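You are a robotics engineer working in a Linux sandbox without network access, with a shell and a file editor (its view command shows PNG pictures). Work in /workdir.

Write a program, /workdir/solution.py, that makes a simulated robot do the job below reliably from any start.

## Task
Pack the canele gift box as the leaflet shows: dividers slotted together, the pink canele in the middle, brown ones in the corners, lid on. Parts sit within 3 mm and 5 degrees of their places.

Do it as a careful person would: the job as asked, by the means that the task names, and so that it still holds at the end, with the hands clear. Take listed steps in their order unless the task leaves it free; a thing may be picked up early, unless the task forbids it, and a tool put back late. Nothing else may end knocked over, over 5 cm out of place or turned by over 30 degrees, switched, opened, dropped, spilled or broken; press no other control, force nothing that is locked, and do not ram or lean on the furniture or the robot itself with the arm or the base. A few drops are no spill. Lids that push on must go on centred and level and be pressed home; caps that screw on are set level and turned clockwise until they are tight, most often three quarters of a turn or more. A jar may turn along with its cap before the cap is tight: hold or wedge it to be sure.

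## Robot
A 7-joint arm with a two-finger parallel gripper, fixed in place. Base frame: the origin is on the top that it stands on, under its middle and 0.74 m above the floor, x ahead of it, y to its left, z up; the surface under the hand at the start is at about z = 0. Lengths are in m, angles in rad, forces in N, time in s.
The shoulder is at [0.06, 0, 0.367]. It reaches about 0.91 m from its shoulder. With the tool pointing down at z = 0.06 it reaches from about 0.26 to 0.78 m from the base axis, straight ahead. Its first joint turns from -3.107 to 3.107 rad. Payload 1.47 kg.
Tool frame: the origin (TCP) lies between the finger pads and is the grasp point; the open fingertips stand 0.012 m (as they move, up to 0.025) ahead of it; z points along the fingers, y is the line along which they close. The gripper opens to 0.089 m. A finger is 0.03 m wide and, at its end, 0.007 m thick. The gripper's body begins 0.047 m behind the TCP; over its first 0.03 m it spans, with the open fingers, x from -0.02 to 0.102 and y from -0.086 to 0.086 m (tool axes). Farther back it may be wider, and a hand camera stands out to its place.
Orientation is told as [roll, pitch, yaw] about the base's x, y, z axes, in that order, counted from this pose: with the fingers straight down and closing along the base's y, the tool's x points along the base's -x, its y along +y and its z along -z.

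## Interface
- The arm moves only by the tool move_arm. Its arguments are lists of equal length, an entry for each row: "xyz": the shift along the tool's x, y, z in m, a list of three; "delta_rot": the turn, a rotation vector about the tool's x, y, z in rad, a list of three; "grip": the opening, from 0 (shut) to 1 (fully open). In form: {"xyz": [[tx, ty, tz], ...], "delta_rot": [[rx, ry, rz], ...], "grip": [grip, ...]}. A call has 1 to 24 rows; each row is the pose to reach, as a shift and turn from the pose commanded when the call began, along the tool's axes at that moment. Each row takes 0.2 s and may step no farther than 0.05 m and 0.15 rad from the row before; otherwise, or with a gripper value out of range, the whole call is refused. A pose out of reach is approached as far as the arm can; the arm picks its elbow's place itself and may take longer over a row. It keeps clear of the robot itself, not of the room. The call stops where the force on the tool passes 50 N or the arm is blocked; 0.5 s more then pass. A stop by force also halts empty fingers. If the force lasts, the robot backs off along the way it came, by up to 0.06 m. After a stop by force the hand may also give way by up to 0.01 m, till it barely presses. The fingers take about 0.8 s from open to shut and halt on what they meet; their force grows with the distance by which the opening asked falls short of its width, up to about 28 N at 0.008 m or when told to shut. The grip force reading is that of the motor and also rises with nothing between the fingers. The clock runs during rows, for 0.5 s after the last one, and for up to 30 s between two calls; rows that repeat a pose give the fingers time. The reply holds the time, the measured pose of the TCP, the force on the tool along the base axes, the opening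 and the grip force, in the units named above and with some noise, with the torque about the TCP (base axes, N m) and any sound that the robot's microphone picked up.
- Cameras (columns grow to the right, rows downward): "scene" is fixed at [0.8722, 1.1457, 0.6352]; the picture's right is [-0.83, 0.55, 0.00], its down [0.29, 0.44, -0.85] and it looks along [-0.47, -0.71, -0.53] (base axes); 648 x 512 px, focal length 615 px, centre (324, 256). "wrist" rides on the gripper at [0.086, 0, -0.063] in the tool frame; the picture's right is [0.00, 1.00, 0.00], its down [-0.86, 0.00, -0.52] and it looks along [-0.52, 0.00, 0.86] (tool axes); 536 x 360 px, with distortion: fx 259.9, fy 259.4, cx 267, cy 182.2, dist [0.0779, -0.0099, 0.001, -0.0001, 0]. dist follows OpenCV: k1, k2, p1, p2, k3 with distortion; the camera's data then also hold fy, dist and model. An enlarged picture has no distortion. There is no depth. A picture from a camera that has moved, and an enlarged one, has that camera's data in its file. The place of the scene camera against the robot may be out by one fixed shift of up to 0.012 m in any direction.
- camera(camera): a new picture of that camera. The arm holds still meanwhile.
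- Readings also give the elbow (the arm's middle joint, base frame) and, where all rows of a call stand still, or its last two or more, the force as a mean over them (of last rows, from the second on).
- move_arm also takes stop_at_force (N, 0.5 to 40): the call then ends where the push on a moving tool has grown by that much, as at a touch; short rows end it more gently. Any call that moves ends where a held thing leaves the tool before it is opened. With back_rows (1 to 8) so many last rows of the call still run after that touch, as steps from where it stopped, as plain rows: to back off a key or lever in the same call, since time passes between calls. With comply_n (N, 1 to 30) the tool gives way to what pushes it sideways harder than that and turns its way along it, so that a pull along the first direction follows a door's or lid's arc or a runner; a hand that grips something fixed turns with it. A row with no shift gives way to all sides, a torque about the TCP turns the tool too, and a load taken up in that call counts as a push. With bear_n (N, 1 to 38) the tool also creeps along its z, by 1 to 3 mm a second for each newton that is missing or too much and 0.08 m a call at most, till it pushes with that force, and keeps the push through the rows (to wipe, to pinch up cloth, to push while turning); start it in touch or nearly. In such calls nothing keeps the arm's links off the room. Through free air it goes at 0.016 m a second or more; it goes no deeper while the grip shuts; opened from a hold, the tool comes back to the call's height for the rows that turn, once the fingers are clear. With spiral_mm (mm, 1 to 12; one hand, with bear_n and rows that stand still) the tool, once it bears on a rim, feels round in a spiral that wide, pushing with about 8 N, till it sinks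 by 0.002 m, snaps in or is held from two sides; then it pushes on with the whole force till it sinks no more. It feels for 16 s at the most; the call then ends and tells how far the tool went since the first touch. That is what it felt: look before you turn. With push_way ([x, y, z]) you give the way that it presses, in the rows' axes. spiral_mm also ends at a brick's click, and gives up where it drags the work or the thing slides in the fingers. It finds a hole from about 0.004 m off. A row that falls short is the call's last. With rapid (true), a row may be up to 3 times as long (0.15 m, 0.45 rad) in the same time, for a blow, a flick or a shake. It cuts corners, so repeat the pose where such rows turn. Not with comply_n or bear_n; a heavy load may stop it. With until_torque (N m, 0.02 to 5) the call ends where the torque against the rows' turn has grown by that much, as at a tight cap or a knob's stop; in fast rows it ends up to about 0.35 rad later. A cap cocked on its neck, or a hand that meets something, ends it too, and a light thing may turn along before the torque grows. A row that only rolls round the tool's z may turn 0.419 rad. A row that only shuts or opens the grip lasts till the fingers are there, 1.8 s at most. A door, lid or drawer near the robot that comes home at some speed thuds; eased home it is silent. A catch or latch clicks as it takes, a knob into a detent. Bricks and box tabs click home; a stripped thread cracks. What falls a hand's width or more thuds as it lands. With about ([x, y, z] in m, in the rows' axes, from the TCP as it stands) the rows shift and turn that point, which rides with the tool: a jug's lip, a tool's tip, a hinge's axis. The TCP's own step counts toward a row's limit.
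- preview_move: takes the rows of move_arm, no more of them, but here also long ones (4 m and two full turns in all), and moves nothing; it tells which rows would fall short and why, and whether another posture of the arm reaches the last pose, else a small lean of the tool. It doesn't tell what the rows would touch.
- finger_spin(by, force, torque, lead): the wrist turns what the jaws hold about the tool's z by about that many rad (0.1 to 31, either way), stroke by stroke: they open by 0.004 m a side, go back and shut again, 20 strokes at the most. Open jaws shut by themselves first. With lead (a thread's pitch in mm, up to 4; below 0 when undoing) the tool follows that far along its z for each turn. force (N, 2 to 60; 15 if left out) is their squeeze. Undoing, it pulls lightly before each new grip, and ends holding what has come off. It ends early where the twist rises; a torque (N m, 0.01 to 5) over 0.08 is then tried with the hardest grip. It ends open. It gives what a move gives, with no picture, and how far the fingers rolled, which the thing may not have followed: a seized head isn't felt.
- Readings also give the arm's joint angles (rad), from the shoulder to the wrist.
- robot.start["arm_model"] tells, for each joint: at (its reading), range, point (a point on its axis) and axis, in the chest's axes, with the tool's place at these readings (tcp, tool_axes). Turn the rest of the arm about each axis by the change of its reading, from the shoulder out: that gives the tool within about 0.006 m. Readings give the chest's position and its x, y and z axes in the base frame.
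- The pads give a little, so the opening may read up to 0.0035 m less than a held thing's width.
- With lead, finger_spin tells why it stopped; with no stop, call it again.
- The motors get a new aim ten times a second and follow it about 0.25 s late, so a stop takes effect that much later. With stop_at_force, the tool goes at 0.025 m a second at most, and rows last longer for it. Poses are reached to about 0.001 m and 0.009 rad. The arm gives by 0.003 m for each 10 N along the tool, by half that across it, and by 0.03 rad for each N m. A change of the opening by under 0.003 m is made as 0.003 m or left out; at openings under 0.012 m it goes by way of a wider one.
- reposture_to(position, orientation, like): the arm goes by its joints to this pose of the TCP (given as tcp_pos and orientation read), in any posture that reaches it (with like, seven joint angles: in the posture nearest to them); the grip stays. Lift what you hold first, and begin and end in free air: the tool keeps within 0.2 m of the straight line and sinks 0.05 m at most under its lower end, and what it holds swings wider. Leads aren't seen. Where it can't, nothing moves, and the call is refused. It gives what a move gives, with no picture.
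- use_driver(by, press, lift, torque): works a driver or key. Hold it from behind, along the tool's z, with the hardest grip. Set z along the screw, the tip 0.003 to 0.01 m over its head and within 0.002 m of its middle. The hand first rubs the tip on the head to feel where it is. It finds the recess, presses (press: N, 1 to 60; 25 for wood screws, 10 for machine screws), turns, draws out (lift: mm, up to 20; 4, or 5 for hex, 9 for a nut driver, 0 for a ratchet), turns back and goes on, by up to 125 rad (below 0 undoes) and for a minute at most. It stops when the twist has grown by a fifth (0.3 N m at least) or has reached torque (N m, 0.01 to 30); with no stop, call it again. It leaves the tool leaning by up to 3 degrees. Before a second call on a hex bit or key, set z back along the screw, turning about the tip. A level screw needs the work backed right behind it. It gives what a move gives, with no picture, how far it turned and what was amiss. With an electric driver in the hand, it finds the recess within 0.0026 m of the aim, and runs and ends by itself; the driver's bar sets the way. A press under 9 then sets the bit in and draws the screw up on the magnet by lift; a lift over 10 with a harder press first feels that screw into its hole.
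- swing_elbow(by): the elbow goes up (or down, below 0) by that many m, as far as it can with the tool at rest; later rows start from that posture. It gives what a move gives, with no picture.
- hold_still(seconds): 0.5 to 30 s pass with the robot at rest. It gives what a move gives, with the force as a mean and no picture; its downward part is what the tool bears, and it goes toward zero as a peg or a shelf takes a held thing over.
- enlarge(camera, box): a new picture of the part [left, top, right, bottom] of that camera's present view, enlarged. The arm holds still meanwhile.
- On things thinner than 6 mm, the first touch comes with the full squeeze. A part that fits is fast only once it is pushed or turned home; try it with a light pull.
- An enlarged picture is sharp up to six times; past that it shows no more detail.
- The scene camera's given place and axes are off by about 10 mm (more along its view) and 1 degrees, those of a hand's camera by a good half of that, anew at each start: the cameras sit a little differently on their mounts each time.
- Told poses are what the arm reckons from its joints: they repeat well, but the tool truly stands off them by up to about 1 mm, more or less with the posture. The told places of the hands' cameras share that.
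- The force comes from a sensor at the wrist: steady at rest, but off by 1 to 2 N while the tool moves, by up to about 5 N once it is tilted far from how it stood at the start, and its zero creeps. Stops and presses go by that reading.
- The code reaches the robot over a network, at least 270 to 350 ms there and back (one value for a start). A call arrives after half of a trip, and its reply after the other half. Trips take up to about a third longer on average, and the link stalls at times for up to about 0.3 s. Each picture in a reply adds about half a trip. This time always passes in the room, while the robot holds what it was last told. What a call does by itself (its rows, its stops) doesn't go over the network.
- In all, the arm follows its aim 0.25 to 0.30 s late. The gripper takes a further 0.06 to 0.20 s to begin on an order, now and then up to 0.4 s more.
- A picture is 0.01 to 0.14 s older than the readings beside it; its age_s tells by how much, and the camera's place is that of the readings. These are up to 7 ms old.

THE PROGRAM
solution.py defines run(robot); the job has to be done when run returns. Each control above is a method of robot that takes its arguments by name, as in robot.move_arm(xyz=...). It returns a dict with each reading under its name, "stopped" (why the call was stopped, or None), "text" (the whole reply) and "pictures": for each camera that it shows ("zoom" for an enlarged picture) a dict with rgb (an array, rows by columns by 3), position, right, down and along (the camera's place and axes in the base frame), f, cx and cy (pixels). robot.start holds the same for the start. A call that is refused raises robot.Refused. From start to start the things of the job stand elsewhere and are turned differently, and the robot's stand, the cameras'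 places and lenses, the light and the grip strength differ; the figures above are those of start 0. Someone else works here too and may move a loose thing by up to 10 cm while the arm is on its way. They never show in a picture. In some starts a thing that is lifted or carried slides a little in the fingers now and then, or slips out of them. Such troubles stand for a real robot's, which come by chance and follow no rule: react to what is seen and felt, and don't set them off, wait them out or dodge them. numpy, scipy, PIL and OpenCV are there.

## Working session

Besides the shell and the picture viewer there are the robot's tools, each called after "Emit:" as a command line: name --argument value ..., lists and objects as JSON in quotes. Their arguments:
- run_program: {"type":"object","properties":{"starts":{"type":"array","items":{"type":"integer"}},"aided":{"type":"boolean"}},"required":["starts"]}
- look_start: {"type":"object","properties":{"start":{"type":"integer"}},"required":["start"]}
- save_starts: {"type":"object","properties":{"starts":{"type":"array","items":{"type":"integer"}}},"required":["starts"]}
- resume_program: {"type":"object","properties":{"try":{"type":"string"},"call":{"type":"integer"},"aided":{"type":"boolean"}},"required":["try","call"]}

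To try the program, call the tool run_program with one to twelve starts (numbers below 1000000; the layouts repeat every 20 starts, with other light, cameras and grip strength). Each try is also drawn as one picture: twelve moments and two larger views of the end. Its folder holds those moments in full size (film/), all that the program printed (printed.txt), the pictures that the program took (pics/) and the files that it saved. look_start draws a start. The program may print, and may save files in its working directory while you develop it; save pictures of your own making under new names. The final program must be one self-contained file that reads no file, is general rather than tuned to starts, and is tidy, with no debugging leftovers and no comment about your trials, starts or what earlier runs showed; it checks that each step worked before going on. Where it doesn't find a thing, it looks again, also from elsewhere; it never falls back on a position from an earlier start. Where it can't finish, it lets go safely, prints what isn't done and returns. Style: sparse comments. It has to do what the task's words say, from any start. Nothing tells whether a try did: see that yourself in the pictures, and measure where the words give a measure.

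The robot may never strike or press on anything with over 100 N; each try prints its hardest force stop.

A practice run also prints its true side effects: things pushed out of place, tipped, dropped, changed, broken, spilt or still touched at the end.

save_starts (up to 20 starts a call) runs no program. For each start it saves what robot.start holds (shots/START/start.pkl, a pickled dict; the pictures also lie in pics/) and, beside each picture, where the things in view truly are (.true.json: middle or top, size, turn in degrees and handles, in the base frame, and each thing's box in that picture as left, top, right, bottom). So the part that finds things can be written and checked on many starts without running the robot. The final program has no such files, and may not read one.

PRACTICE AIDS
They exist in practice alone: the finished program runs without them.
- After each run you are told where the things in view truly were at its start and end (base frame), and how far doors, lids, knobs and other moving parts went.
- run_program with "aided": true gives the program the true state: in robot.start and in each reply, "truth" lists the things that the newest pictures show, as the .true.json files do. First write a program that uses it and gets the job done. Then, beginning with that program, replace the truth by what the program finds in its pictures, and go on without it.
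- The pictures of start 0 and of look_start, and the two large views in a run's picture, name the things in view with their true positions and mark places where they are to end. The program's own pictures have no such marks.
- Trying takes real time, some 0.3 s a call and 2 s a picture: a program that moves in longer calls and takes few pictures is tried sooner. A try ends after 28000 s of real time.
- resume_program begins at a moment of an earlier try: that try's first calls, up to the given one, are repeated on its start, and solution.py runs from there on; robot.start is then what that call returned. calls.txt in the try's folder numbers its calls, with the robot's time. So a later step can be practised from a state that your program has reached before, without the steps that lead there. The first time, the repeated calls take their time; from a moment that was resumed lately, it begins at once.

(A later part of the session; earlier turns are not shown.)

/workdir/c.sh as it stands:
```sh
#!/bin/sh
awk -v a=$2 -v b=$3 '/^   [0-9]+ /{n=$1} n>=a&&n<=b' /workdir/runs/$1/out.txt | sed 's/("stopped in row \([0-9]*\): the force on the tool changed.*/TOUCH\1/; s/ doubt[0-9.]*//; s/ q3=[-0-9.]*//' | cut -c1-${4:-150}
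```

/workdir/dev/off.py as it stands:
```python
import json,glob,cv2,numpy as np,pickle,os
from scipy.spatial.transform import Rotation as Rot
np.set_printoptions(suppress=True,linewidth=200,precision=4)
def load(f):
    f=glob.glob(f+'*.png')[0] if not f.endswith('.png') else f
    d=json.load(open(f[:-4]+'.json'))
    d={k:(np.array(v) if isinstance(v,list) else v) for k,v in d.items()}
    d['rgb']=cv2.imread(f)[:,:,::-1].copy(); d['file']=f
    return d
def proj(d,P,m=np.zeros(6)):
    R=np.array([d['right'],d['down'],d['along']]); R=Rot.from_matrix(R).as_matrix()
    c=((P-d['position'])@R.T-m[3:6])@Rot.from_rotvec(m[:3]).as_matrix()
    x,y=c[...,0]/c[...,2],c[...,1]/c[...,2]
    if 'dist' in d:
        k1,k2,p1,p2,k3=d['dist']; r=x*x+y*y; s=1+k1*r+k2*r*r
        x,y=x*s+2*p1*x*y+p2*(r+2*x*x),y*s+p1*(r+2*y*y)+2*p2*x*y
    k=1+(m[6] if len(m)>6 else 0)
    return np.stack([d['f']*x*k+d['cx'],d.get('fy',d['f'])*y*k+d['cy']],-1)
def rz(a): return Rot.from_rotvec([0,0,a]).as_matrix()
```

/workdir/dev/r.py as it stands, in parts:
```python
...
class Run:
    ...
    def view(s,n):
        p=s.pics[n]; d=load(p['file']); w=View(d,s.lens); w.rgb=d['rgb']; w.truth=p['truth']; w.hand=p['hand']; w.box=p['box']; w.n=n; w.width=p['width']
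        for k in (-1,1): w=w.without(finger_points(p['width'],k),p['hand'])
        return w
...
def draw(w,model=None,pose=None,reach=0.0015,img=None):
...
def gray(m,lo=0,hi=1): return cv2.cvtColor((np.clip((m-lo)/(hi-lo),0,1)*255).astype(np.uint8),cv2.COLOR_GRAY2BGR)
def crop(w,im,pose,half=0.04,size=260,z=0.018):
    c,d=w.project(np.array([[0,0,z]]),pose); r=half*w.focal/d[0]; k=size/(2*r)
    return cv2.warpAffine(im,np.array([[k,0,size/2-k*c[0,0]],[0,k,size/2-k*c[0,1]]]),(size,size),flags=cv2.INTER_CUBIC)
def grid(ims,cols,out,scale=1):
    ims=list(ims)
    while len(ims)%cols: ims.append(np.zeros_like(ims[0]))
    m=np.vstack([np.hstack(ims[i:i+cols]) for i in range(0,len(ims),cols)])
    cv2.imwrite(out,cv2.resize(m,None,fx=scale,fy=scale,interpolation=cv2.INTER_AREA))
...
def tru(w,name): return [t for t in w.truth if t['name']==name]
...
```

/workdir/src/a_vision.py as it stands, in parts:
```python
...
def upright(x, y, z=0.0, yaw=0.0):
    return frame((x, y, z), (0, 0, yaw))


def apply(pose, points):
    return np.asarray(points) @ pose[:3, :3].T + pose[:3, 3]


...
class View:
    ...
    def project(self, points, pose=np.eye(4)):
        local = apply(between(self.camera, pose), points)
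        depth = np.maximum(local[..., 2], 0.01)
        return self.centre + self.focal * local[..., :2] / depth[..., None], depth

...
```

Emit:
run_program --starts '[130,131,132,133,134,135,136,137,138,139]' --aided true

```text
start 130: the program ran to its end; ended at 644 s after 343 calls; force stops 0; side effects: none; picture: runs/039_start130/film.png
truly, at the start (base frame, m): paulownia box middle [0.462, 0.313, 0.016], turned 95.0 degrees; box divider middle [0.436, 0.475, 0.023], turned 172.0 degrees; box divider middle [0.441, 0.509, 0.023], turned 172.0 degrees; box divider middle [0.445, 0.542, 0.023], turned 172.0 degrees; box divider middle [0.45, 0.576, 0.023], turned 172.0 degrees; plain canele middle [0.375, 0.005, 0.029], turned 90.0 degrees; plain canele middle [0.375, 0.08, 0.029], turned 107.0 degrees; plain canele middle [0.375, 0.155, 0.029], turned 124.0 degrees; plain canele middle [0.45, 0.005, 0.029], turned 141.0 degrees; matcha canele middle [0.45, 0.08, 0.029], turned 158.0 degrees; matcha canele middle [0.45, 0.155, 0.029], turned 175.0 degrees; matcha canele middle [0.524, -0.024, 0.029], turned -21.0 degrees; matcha canele middle [0.525, 0.08, 0.029], turned -151.0 degrees; berry canele middle [0.525, 0.155, 0.029], turned -134.0 degrees; wooden box lid middle [0.423, 0.749, 0.036], turned 52.0 degrees; canele box leaflet middle [0.212, 0.391, 0.133], turned 89.0 degrees
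truly, at the end (base frame, m): paulownia box middle [0.461, 0.313, 0.016], turned 95.0 degrees; wooden box lid middle [0.461, 0.312, 0.042], turned 96.0 degrees; canele box leaflet middle [0.212, 0.391, 0.133], turned 89.0 degrees; divider board middle [0.443, 0.524, 0.01], turned 82.0 degrees; canele board middle [0.45, 0.08, 0.005], turned 90.0 degrees
The gift box is packed.
off 0.8 0.7 1.3 0.8 1.3 0.6 0.6 0.9 0.5 calls 342

start 131: the program ran to its end; ended at 735 s after 399 calls; force stops 0; side effects: none; picture: runs/039_start131/film.png
truly, at the start (base frame, m): paulownia box middle [0.402, 0.385, 0.016], turned 95.0 degrees; box divider middle [0.386, 0.531, 0.023], turned 173.0 degrees; box divider middle [0.389, 0.564, 0.023], turned 173.0 degrees; box divider middle [0.393, 0.598, 0.023], turned 173.0 degrees; box divider middle [0.397, 0.632, 0.023], turned 173.0 degrees; plain canele middle [0.325, 0.055, 0.029], turned 90.0 degrees; plain canele middle [0.325, 0.13, 0.029], turned 107.0 degrees; plain canele middle [0.325, 0.205, 0.029], turned 124.0 degrees; plain canele middle [0.4, 0.055, 0.029], turned 141.0 degrees; matcha canele middle [0.4, 0.13, 0.029], turned 158.0 degrees; matcha canele middle [0.4, 0.205, 0.029], turned 175.0 degrees; matcha canele middle [0.456, -0.023, 0.017], turned 165.0 degrees; matcha canele middle [0.475, 0.13, 0.029], turned -151.0 degrees; berry canele middle [0.475, 0.205, 0.029], turned -134.0 degrees; wooden box lid middle [0.407, 0.77, 0.036], turned 92.0 degrees; canele board middle [0.4, 0.13, 0.005], turned 90.0 degrees
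truly, at the end (base frame, m): paulownia box middle [0.403, 0.384, 0.016], turned 95.0 degrees; wooden box lid middle [0.403, 0.384, 0.042], turned 95.0 degrees; canele box leaflet middle [0.159, 0.408, 0.133], turned 88.0 degrees; divider board middle [0.391, 0.58, 0.01], turned 83.0 degrees; canele board middle [0.4, 0.13, 0.005], turned 90.0 degrees
T 178 pack_canele the green canele is no longer there
T 367 pack_lid the move was stopped: stopped in row 5: the held thing left the tool; the commanded pose is now the measured one
The gift box is packed.
off 0.8 1.1 0.7 1.3 0.7 1.1 0.7 1.1 1.1 calls 399

start 132: the program ran to its end; ended at 676 s after 374 calls; force stops 0; side effects: none; picture: runs/039_start132/film.png
truly, at the start (base frame, m): paulownia box middle [0.455, 0.332, 0.016], turned 81.0 degrees; box divider middle [0.45, 0.474, 0.023], turned -180.0 degrees; box divider middle [0.45, 0.508, 0.023], turned -180.0 degrees; box divider middle [0.45, 0.542, 0.023], turned -180.0 degrees; box divider middle [0.45, 0.576, 0.023], turned -180.0 degrees; plain canele middle [0.375, 0.005, 0.029], turned 90.0 degrees; plain canele middle [0.375, 0.08, 0.029], turned 107.0 degrees; plain canele middle [0.375, 0.155, 0.029], turned 124.0 degrees; plain canele middle [0.45, 0.005, 0.029], turned 141.0 degrees; matcha canele middle [0.45, 0.08, 0.029], turned 158.0 degrees; matcha canele middle [0.46, 0.167, 0.029], turned 66.0 degrees; matcha canele middle [0.525, 0.005, 0.029], turned -168.0 degrees; matcha canele middle [0.525, 0.08, 0.029], turned -151.0 degrees; berry canele middle [0.525, 0.155, 0.029], turned -134.0 degrees; wooden box lid middle [0.433, 0.755, 0.036], turned 1.0 degrees; canele box leaflet middle [0.216, 0.383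, 0.133], turned 92.0 degrees
truly, at the end (base frame, m): paulownia box middle [0.539, 0.321, 0.016], turned 83.0 degrees; wooden box lid middle [0.54, 0.321, 0.042], turned -97.0 degrees; canele box leaflet middle [0.216, 0.383, 0.133], turned 92.0 degrees; divider board middle [0.449, 0.521, 0.01], turned 90.0 degrees; canele board middle [0.45, 0.08, 0.005], turned 90.0 degrees
T 14 get_bearings the box is no longer where it was
The gift box is packed.
off 1.0 0.9 0.8 0.9 0.8 1.5 0.6 0.6 1.1 calls 374

start 133: the program ran to its end; ended at 840 s after 465 calls; force stops 0; side effects: none; picture: runs/039_start133/film.png
truly, at the start (base frame, m): paulownia box middle [0.395, 0.327, 0.016], turned 95.0 degrees; box divider middle [0.384, 0.483, 0.023], turned 167.0 degrees; box divider middle [0.392, 0.516, 0.023], turned 167.0 degrees; box divider middle [0.399, 0.549, 0.023], turned 167.0 degrees; box divider middle [0.407, 0.582, 0.023], turned 167.0 degrees; plain canele middle [0.325, 0.005, 0.029], turned 90.0 degrees; plain canele middle [0.325, 0.08, 0.029], turned 107.0 degrees; plain canele middle [0.325, 0.155, 0.029], turned 124.0 degrees; plain canele middle [0.4, 0.005, 0.029], turned 141.0 degrees; matcha canele middle [0.4, 0.08, 0.029], turned 158.0 degrees; matcha canele middle [0.4, 0.155, 0.029], turned 175.0 degrees; matcha canele middle [0.475, 0.005, 0.029], turned -168.0 degrees; matcha canele middle [0.475, 0.08, 0.029], turned -151.0 degrees; berry canele middle [0.475, 0.155, 0.029], turned -134.0 degrees; wooden box lid middle [0.454, 0.748, 0.036], turned -108.0 degrees; canele board middle [0.4, 0.08, 0.005], turned 90.0 degrees
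truly, at the end (base frame, m): paulownia box middle [0.396, 0.328, 0.016], turned 95.0 degrees; wooden box lid middle [0.397, 0.329, 0.042], turned -85.0 degrees; canele box leaflet middle [0.153, 0.359, 0.133], turned 90.0 degrees; divider board middle [0.396, 0.534, 0.01], turned 76.0 degrees; canele board middle [0.4, 0.08, 0.005], turned 90.0 degrees
T 43 pack_divider the move was stopped: stopped in row 4: the held thing left the tool; the commanded pose is now the measured one
T 104 pack_divider the move was stopped: stopped in row 4: the held thing left the tool; the commanded pose is now the measured one
T 178 pack_canele the move was stopped: stopped in row 5: the held thing left the tool; the commanded pose is now the measured one
The gift box is packed.
off 0.8 1.8 0.6 0.6 1.0 1.3 1.0 0.6 0.5 calls 465

start 134: the program ran to its end; ended at 651 s after 355 calls; force stops 0; side effects: none; picture: runs/039_start134/film.png
truly, at the start (base frame, m): paulownia box middle [0.395, 0.327, 0.016], turned 94.0 degrees; box divider middle [0.4, 0.474, 0.023], turned -180.0 degrees; box divider middle [0.4, 0.508, 0.023], turned -180.0 degrees; box divider middle [0.4, 0.542, 0.023], turned -180.0 degrees; box divider middle [0.4, 0.576, 0.023], turned -180.0 degrees; plain canele middle [0.325, 0.005, 0.029], turned 90.0 degrees; plain canele middle [0.325, 0.08, 0.029], turned 107.0 degrees; plain canele middle [0.325, 0.155, 0.029], turned 124.0 degrees; plain canele middle [0.4, 0.005, 0.029], turned 141.0 degrees; matcha canele middle [0.4, 0.08, 0.029], turned 158.0 degrees; matcha canele middle [0.4, 0.155, 0.029], turned 175.0 degrees; matcha canele middle [0.46, -0.063, 0.019], turned -77.0 degrees; matcha canele middle [0.475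, 0.08, 0.029], turned -151.0 degrees; berry canele middle [0.475, 0.155, 0.029], turned -134.0 degrees; wooden box lid middle [0.377, 0.74, 0.036], turned 115.0 degrees; canele box leaflet middle [0.157, 0.362, 0.133], turned 88.0 degrees
truly, at the end (base frame, m): paulownia box middle [0.396, 0.327, 0.016], turned 93.0 degrees; wooden box lid middle [0.396, 0.327, 0.042], turned 93.0 degrees; canele box leaflet middle [0.157, 0.362, 0.133], turned 88.0 degrees; divider board middle [0.4, 0.525, 0.01], turned 90.0 degrees; canele board middle [0.4, 0.08, 0.005], turned 90.0 degrees
The gift box is packed.
off 1.4 0.9 0.6 1.8 1.0 1.1 1.0 1.0 0.5 calls 355

start 135: the program ran to its end; ended at 683 s after 360 calls; force stops 0; side effects: none; picture: runs/039_start135/film.png
truly, at the start (base frame, m): paulownia box middle [0.383, 0.386, 0.016], turned 3.0 degrees; box divider middle [0.4, 0.524, 0.023], turned -180.0 degrees; box divider middle [0.4, 0.558, 0.023], turned -180.0 degrees; box divider middle [0.4, 0.592, 0.023], turned -180.0 degrees; box divider middle [0.4, 0.626, 0.023], turned -180.0 degrees; plain canele middle [0.325, 0.055, 0.029], turned 90.0 degrees; plain canele middle [0.325, 0.13, 0.029], turned 107.0 degrees; plain canele middle [0.325, 0.205, 0.029], turned 124.0 degrees; plain canele middle [0.4, 0.055, 0.029], turned 141.0 degrees; matcha canele middle [0.4, 0.13, 0.029], turned 158.0 degrees; matcha canele middle [0.4, 0.205, 0.029], turned 175.0 degrees; matcha canele middle [0.472, 0.041, 0.029], turned 37.0 degrees; matcha canele middle [0.475, 0.13, 0.029], turned -151.0 degrees; berry canele middle [0.475, 0.205, 0.029], turned -134.0 degrees; wooden box lid middle [0.301, 0.786, 0.036], turned -143.0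 degrees; canele box leaflet middle [0.165, 0.4, 0.133], turned 90.0 degrees
truly, at the end (base frame, m): paulownia box middle [0.383, 0.385, 0.016], turned 3.0 degrees; wooden box lid middle [0.383, 0.385, 0.042], turned -177.0 degrees; canele box leaflet middle [0.165, 0.4, 0.133], turned 90.0 degrees; divider board middle [0.4, 0.575, 0.01], turned 90.0 degrees; canele board middle [0.4, 0.13, 0.005], turned 90.0 degrees; yellow t-shirt middle [-0.069, 0.441, 0.039], its own corners (two of the hem, then the upper outer ends) [[0.01, 0.449, 0.007], [-0.061, 0.437, 0.006], [-0.118, 0.539, 0.006], [-0.015, 0.365, 0.006]], the middle of its top edge [-0.156, 0.465, 0.013], 20% lying open; bamboo basket middle [-0.065, 0.45, 0.043], turned 90.0 degrees
T 99 pack_canele the pink canele is not clearly seen
The gift box is packed.
off 1.3 0.7 1.1 0.7 1.0 0.6 1.0 0.9 0.5 calls 360

start 136: the program ran to its end; ended at 626 s after 339 calls; force stops 0; side effects: none; picture: runs/039_start136/film.png
truly, at the start (base frame, m): paulownia box middle [0.388, 0.375, 0.016], turned 85.0 degrees; box divider middle [0.41, 0.529, 0.023], turned 178.0 degrees; box divider middle [0.411, 0.563, 0.023], turned 178.0 degrees; box divider middle [0.413, 0.597, 0.023], turned 178.0 degrees; box divider middle [0.414, 0.631, 0.023], turned 178.0 degrees; plain canele middle [0.325, 0.055, 0.029], turned 90.0 degrees; plain canele middle [0.325, 0.13, 0.029], turned 107.0 degrees; plain canele middle [0.325, 0.205, 0.029], turned 124.0 degrees; plain canele middle [0.4, 0.055, 0.029], turned 141.0 degrees; matcha canele middle [0.4, 0.13, 0.029], turned 158.0 degrees; matcha canele middle [0.4, 0.205, 0.029], turned 175.0 degrees; matcha canele middle [0.475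, 0.055, 0.029], turned -168.0 degrees; matcha canele middle [0.475, 0.13, 0.029], turned -151.0 degrees; berry canele middle [0.475, 0.205, 0.029], turned -134.0 degrees; wooden box lid middle [0.301, 0.789, 0.036], turned 18.0 degrees; canele box leaflet middle [0.165, 0.4, 0.133], turned 90.0 degrees
truly, at the end (base frame, m): paulownia box middle [0.389, 0.375, 0.016], turned 84.0 degrees; wooden box lid middle [0.389, 0.375, 0.042], turned -6.0 degrees; canele box leaflet middle [0.165, 0.4, 0.133], turned 90.0 degrees; divider board middle [0.412, 0.58, 0.01], turned 87.0 degrees; canele board middle [0.4, 0.13, 0.005], turned 90.0 degrees
The gift box is packed.
off 0.7 0.7 1.4 1.4 0.9 0.6 0.6 0.9 0.5 calls 339

start 137: the program ran to its end; ended at 719 s after 385 calls; force stops 0; side effects: none; picture: runs/039_start137/film.png
truly, at the start (base frame, m): paulownia box middle [0.409, 0.326, 0.016], turned 97.0 degrees; box divider middle [0.4, 0.474, 0.023], turned -180.0 degrees; box divider middle [0.4, 0.508, 0.023], turned -180.0 degrees; box divider middle [0.4, 0.542, 0.023], turned -180.0 degrees; box divider middle [0.4, 0.576, 0.023], turned -180.0 degrees; plain canele middle [0.325, 0.005, 0.029], turned 90.0 degrees; plain canele middle [0.325, 0.08, 0.029], turned 107.0 degrees; plain canele middle [0.325, 0.155, 0.029], turned 124.0 degrees; plain canele middle [0.389, 0.004, 0.029], turned -55.0 degrees; matcha canele middle [0.4, 0.08, 0.029], turned 158.0 degrees; matcha canele middle [0.4, 0.155, 0.029], turned 175.0 degrees; matcha canele middle [0.475, 0.005, 0.029], turned -168.0 degrees; matcha canele middle [0.475, 0.08, 0.029], turned -151.0 degrees; berry canele middle [0.475, 0.155, 0.029], turned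 -134.0 degrees; wooden box lid middle [0.469, 0.736, 0.036], turned -35.0 degrees; canele board middle [0.4, 0.08, 0.005], turned 90.0 degrees
truly, at the end (base frame, m): paulownia box middle [0.409, 0.326, 0.016], turned 98.0 degrees; wooden box lid middle [0.409, 0.326, 0.042], turned 8.0 degrees; canele box leaflet middle [0.159, 0.369, 0.133], turned 91.0 degrees; divider board middle [0.4, 0.523, 0.01], turned 91.0 degrees; canele board middle [0.4, 0.08, 0.005], turned 90.0 degrees
T 87 pack_divider the move was stopped: stopped in row 4: the held thing left the tool; the commanded pose is now the measured one
The gift box is packed.
off 1.4 2.0 1.1 0.6 1.1 1.3 1.1 1.4 0.5 calls 385

start 138: the program ran to its end; ended at 822 s after 441 calls; force stops 0; side effects: none; picture: runs/039_start138/film.png
truly, at the start (base frame, m): paulownia box middle [0.285, 0.379, 0.016], turned 77.0 degrees; box divider middle [0.294, 0.539, 0.023], turned -174.0 degrees; box divider middle [0.29, 0.573, 0.023], turned -174.0 degrees; box divider middle [0.287, 0.607, 0.023], turned -174.0 degrees; box divider middle [0.283, 0.641, 0.023], turned -174.0 degrees; plain canele middle [0.234, 0.035, 0.029], turned -57.0 degrees; plain canele middle [0.225, 0.13, 0.029], turned 107.0 degrees; plain canele middle [0.225, 0.205, 0.029], turned 124.0 degrees; plain canele middle [0.3, 0.055, 0.029], turned 141.0 degrees; matcha canele middle [0.3, 0.13, 0.029], turned 158.0 degrees; matcha canele middle [0.3, 0.205, 0.029], turned 175.0 degrees; matcha canele middle [0.367, 0.001, 0.024], turned -130.0 degrees; matcha canele middle [0.375, 0.13, 0.029], turned -151.0 degrees; berry canele middle [0.375, 0.205, 0.029], turned -134.0 degrees; wooden box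 lid middle [0.298, 0.784, 0.036], turned 90.0 degrees; canele box leaflet middle [0.061, 0.431, 0.133], turned 91.0 degrees
truly, at the end (base frame, m): paulownia box middle [0.285, 0.38, 0.016], turned 77.0 degrees; wooden box lid middle [0.286, 0.38, 0.042], turned 77.0 degrees; canele box leaflet middle [0.055, 0.434, 0.133], turned 90.0 degrees; divider board middle [0.288, 0.592, 0.01], turned 96.0 degrees; canele board middle [0.3, 0.13, 0.005], turned 90.0 degrees; yellow t-shirt middle [-0.169, 0.441, 0.039], its own corners (two of the hem, then the upper outer ends) [[-0.09, 0.449, 0.007], [-0.161, 0.437, 0.006], [-0.218, 0.539, 0.006], [-0.115, 0.365, 0.006]], the middle of its top edge [-0.256, 0.465, 0.013], 20% lying open
T 175 pack_canele the move was stopped: stopped in row 5: the held thing left the tool; the commanded pose is now the measured one
T 198 move_canele the move was stopped: stopped in row 8: the held thing left the tool; the commanded pose is now the measured one
T 198 pack_canele the move was stopped: stopped in row 8: the held thing left the tool; the commanded pose is now the measured one
T 218 pack_canele the move was stopped: stopped in row 5: the held thing left the tool; the commanded pose is now the measured one
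The gift box is packed.
off 0.9 1.6 0.9 0.9 0.6 0.8 1.2 0.6 0.5 calls 441

start 139: the program ran to its end; ended at 1234 s after 681 calls; force stops 0; side effects: none; picture: runs/039_start139/film.png
truly, at the start (base frame, m): paulownia box middle [0.326, 0.381, 0.016], turned 99.0 degrees; box divider middle [0.276, 0.535, 0.023], turned -177.0 degrees; box divider middle [0.274, 0.569, 0.023], turned -177.0 degrees; box divider middle [0.272, 0.603, 0.023], turned -177.0 degrees; box divider middle [0.271, 0.637, 0.023], turned -177.0 degrees; plain canele middle [0.225, 0.055, 0.029], turned 90.0 degrees; plain canele middle [0.225, 0.13, 0.029], turned 107.0 degrees; plain canele middle [0.225, 0.205, 0.029], turned 124.0 degrees; plain canele middle [0.3, 0.055, 0.029], turned 141.0 degrees; matcha canele middle [0.3, 0.13, 0.029], turned 158.0 degrees; matcha canele middle [0.3, 0.205, 0.029], turned 175.0 degrees; matcha canele middle [0.367, 0.02, 0.029], turned 115.0 degrees; matcha canele middle [0.375, 0.13, 0.029], turned -151.0 degrees; berry canele middle [0.375, 0.205, 0.029], turned -134.0 degrees; wooden box lid middle [0.227, 0.786, 0.036], turned 95.0 degrees; canele board middle [0.3, 0.13, 0.005], turned 90.0 degrees
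truly, at the end (base frame, m): paulownia box middle [0.327, 0.378, 0.016], turned 100.0 degrees; box divider middle [0.354, 0.383, 0.019], turned -80.0 degrees; box divider middle [0.3, 0.374, 0.019], turned -80.0 degrees; box divider middle [0.332, 0.351, 0.019], turned -170.0 degrees; box divider middle [0.322, 0.405, 0.019], turned -170.0 degrees; plain canele middle [0.39, 0.333, 0.025], turned 83.0 degrees; plain canele middle [0.265, 0.423, 0.025], turned 99.0 degrees; plain canele middle [0.372, 0.441, 0.025], turned 124.0 degrees; plain canele middle [0.384, 0.276, 0.019], turned -173.0 degrees; matcha canele middle [0.38, 0.387, 0.025], turned 158.0 degrees; matcha canele middle [0.318, 0.432, 0.025], turned 175.0 degrees; matcha canele middle [0.337, 0.325, 0.025], turned 115.0 degrees; matcha canele middle [0.274, 0.369, 0.025], turned -152.0 degrees; berry canele middle [0.328, 0.379, 0.025], turned -134.0 degrees; wooden box lid middle [0.227, 0.786, 0.036], turned 95.0 degrees; canele board middle [0.3, 0.13, 0.005], turned 90.0 degrees
T 227 pack_canele the move was stopped: stopped in row 9: the held thing left the tool; the commanded pose is now the measured one
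T 344 pack_canele the move was stopped: stopped in row 15: the held thing left the tool; the commanded pose is now the measured one
T 365 pack_canele the brown canele is not clearly seen
T 431 pack_canele the brown canele is not clearly seen
T 450 pack_canele the brown canele is not clearly seen
T 496 pack_canele the brown canele is not clearly seen
T 542 pack_canele the brown canele is not clearly seen
T 588 pack_canele the brown canele is not clearly seen
T 634 pack_canele the brown canele is not clearly seen
T 680 pack_canele the brown canele is not clearly seen
Stopped, as the brown canele is not clearly seen. Not done: a brown canele, the check of the caneles, the lid.
off 0.7 1.0 0.7 0.8 0.6 1.2 0.8 1.5 calls 681
```

```bash
cd /workdir && ./c.sh 039_start139 344 450 150 | grep "LOCATE\|locate_canele\|TROUBLE\|STEP" | head -30; cat > dev/h9.py <<'E'
from r import *
R=Run('039_start139'); ims=[]
ns=[n for n,p in R.pics.items() if 'locate_canele' in p['who'] and 344<n<=431]
print(ns)
for n in ns[:3]+ns[-3:]:
    w=R.view(n); t=min(tru(w,'plain canele'),key=lambda t:np.linalg.norm(w.project(np.array([t['centre']]))[0]-[268,180])); print(n,t['centre'],t['tilt'],t['yaw'],apply(np.linalg.inv(w.box),t['centre']).round(3))
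    P=upright(*t['centre'][:2],t['centre'][2]-0.0185)
    ims+=[crop(w,draw(w),P,size=200),crop(w,gray(w.maps['rosy']),P,size=200),crop(w,gray(w.maps['dark']),P,size=200)]
grid(ims,6,'/workdir/m1.png')
E
python dev/h9.py
```

```text
TROUBLE pack_canele the move was stopped: stopped in row 15: the held thing left the tool; the commanded pose is now the measured one call 344
STEP pack_canele
     fit#363 locate_canele can-brown [381.9 272.0 36.9 y0.1 t6.0] d[ 1.  -1.2  0.8] m0.48 n32 err [-3.2 -2.4 36.3] tyaw -173.0 ttilt 87
     fit#363 locate_canele can-brown [379.3 273.5 10.0 y0.0 t0.0] d[-1.7  0.3  0. ] m0.34 n21 err [-4.7 -2.5  9.5] tyaw -173.0 ttilt 87
   LOCATE failed, best 0.36936936936936937
TROUBLE pack_canele the brown canele is not clearly seen call 365
STEP pack_canele
     fit#383 locate_canele can-brown [223.9 55.1 9.2 y-0.0 t2.0] d[-0.9 -0.2 -0.3] m0.79 n54 err [-0.4  0.3 -1.3] tyaw 90.0 ttilt 0
     fit#383 locate_canele can-brown [224.9 55.3 10.0 y0.0 t0.0] d[ 0.1 -0.   0. ] m0.77 n48 err [-0.1  0.3 -0.5] tyaw 90.0 ttilt 0
   LOCATED [224.9 55.3 10.0 y0.0 t0.0] m0.77 ('err', array([-0.1,  0.3, -0.5]), 'true', [0.225, 0.055, 0.029], 'tilt', 0)
STEP move_canele brown
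     fit#402 locate_canele can-brown [373.4 129.4 9.3 y-0.0 t3.3] d[-1.4 -0.7 -0.2] m0.69 n51 err [-0.6 -0.1 -1.3] tyaw 83.0 ttilt 0
     fit#402 locate_canele can-brown [375.1 130.2 10.0 y0.0 t0.0] d[0.3 0.1 0. ] m0.69 n43 err [ 0.1  0.2 -0.5] tyaw 83.0 ttilt 0
   LOCATED [375.1 130.2 10.0 y0.0 t0.0] m0.69 ('err', array([ 0.1,  0.2, -0.5]), 'true', [0.375, 0.13, 0.029], 'tilt', 0)
STEP pack_canele
     fit#429 locate_canele can-brown [384.0 274.6 31.1 y-0.1 t5.1] d[1.3 2.7 2. ] m0.35 n22 err [-0.7 -2.8 30.5] tyaw -173.0 ttilt 87
     fit#429 locate_canele can-brown [379.3 273.5 10.0 y0.0 t0.0] d[-3.5  1.5  0. ] m0.37 n23 err [-4.7 -2.5  9.5] tyaw -173.0 ttilt 87
   LOCATE failed, best 0.34234234234234234
TROUBLE pack_canele the brown canele is not clearly seen call 431
STEP pack_canele
     fit#448 locate_canele can-brown [382.1 272.2 36.8 y0.1 t5.3] d[ 1.  -1.4  1. ] m0.52 n35 err [-2.8 -2.3 36.2] tyaw -173.0 ttilt 87
     fit#448 locate_canele can-brown [379.4 273.3 10.0 y0.0 t0.0] d[-1.7 -0.4  0. ] m0.35 n22 err [-4.6 -2.7  9.5] tyaw -173.0 ttilt 87
   LOCATE failed, best 0.3925233644859813
TROUBLE pack_canele the brown canele is not clearly seen call 450
[360, 363, 365, 380, 383, 399, 402, 426, 429, 431]
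360 [0.384, 0.276, 0.019] 87 -173.0 [ 0.039 -0.111  0.019]
363 [0.384, 0.276, 0.019] 87 -173.0 [ 0.039 -0.111  0.019]
365 [0.384, 0.276, 0.019] 87 -173.0 [ 0.039 -0.111  0.019]
426 [0.384, 0.276, 0.019] 87 -173.0 [ 0.039 -0.111  0.019]
429 [0.384, 0.276, 0.019] 87 -173.0 [ 0.039 -0.111  0.019]
431 [0.384, 0.276, 0.019] 87 -173.0 [ 0.039 -0.111  0.019]
```

View /workdir/m1.png

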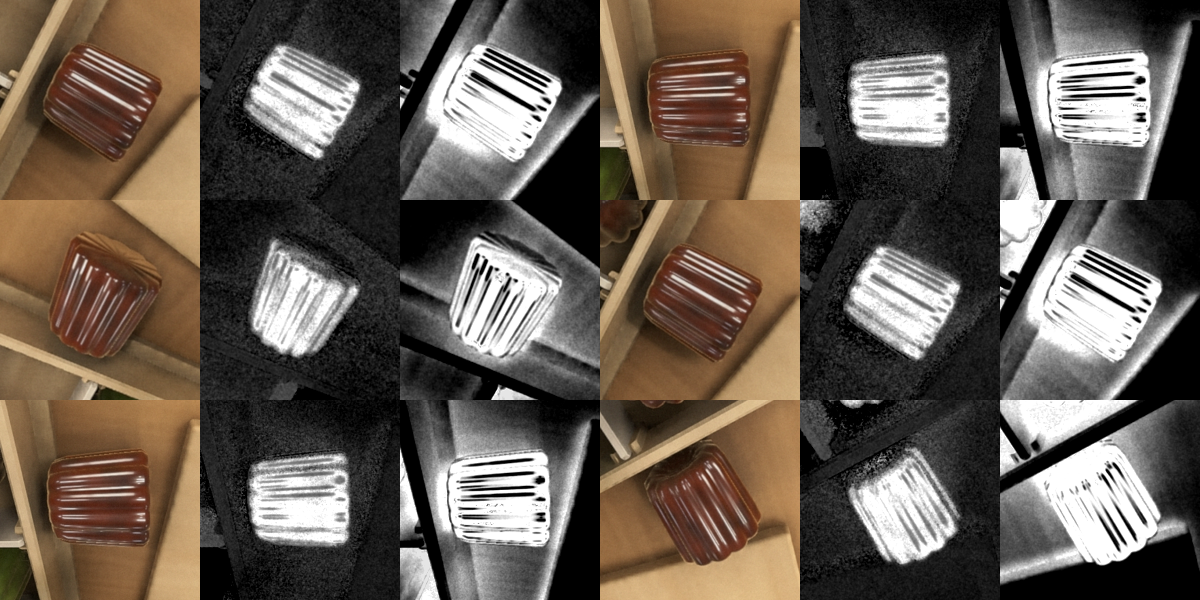

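```bash
cd /workdir; ls; wc -l src/*.py; grep -n "def " src/c_task.py
```

```text
build.sh
c.sh
core.py
dev
ed.py
inj.py
kin.py
m1.png
m2.png
m3.png
mkres.py
mont.py
pics
runs
sc1.py
sc2.py
sc3.py
sc4.py
shots
solution.py
src
src_v1
src_v2
src_v3
src_v4
src_v5
src_v6
start0
t46.py
  448 src/a_vision.py
  233 src/b_arm.py
  861 src/c_task.py
  115 src/z_hooks.py
 1657 total
25:def canele_grasp(pose, facing, tilt):
32:def lean_in(held):
37:def setting_down(held, spot, facing, tilt):
44:def knob_grasp(lid, facing, tilt):
52:    def __init__(self, robot):
71:    def look(self, points=None):
87:    def look_at(self, pose, half, high):
91:    def outward(self):
94:    def overview(self, spot):
104:    def behind_leaflet(self, pose):
110:    def in_box(self, pose, margin=0.0):
113:    def search(self, kind, spotted):
115:        def visits(pose):
135:    def clearance(self, hand, opening, caneles=()):
148:    def sunk_in_box(self, hand):
154:    def choose(self, hands, room, caneles=(), lift=0.0):
168:    def turn_to(self, spot, distance, tilts, facings):
172:    def look_closely(self, pose, distance, tilts, facings):
176:    def look_down_on(self, pose):
179:    def past_obstacles(self, view, pose):
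193:    def spot_box(self, view, centre, span):
197:    def find_box(self):
211:    def take_box_pose(self, pose, outward):
214:    def get_bearings(self):
247:    def track_box(self, view):
259:    def inspect(self):
270:    def line_up(self, hover):
288:    def handy(self, pose):
293:    def spot_dividers(self, view, spot, colour, models):
306:    def racked_dividers(self, view, spot, colour):
310:    def divider_grasp(self, pose):
317:    def fetch_divider(self, colour):
338:    def take_divider(self, pose, opening=0.018, dip=0.0):
354:    def locate_divider(self, colour):
356:        def nearest(view, spot):
372:    def take_upright(self, pose):
385:    def lay_across_corner(self, face, along):
387:        def strain(option):
416:    def fetch_lying(self, face):
430:    def recover_divider(self, colour):
447:    def divider_in_hand(self, colour, held):
457:    def insert_divider(self, colour, place, held):
459:        def home():
479:    def press_divider(self, place):
488:    def divider_sits(self, colour, place):
496:    def pack_divider(self, colour, place):
506:    def spot_caneles(self, view, spot, colour):
513:    def stray_canele(self, colour):
521:    def others(self, pose):
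525:    def locate_canele(self, colour, guess):
555:    def take_canele(self, pose, hand, pinch):
569:    def set_canele(self, goal):
576:    def take_any_way(self, colour, pose):
597:    def move_canele(self, colour, pose):
621:    def fetch_canele(self, colour):
646:    def canele_home(self, place, held):
649:    def canele_in_cell(self, colour, place):
666:    def pack_canele(self, number):
692:    def check_caneles(self):
703:    def lid_home(self, held):
709:    def spot_lids(self, view, spot):
713:    def draw_lid_in(self, lid):
722:    def take_lid(self, lid):
724:        def merit(choice):
754:    def carry_lid(self, held):
764:    def lid_in_hand(self, held):
770:    def release_lid(self):
774:    def lower_lid(self, held):
790:    def lay_lid_aside(self, lid):
801:    def lid_sits(self):
808:    def pack_lid(self):
824:    def let_go(self):
837:    def persist(self, step, *args):
849:def run(robot):
```

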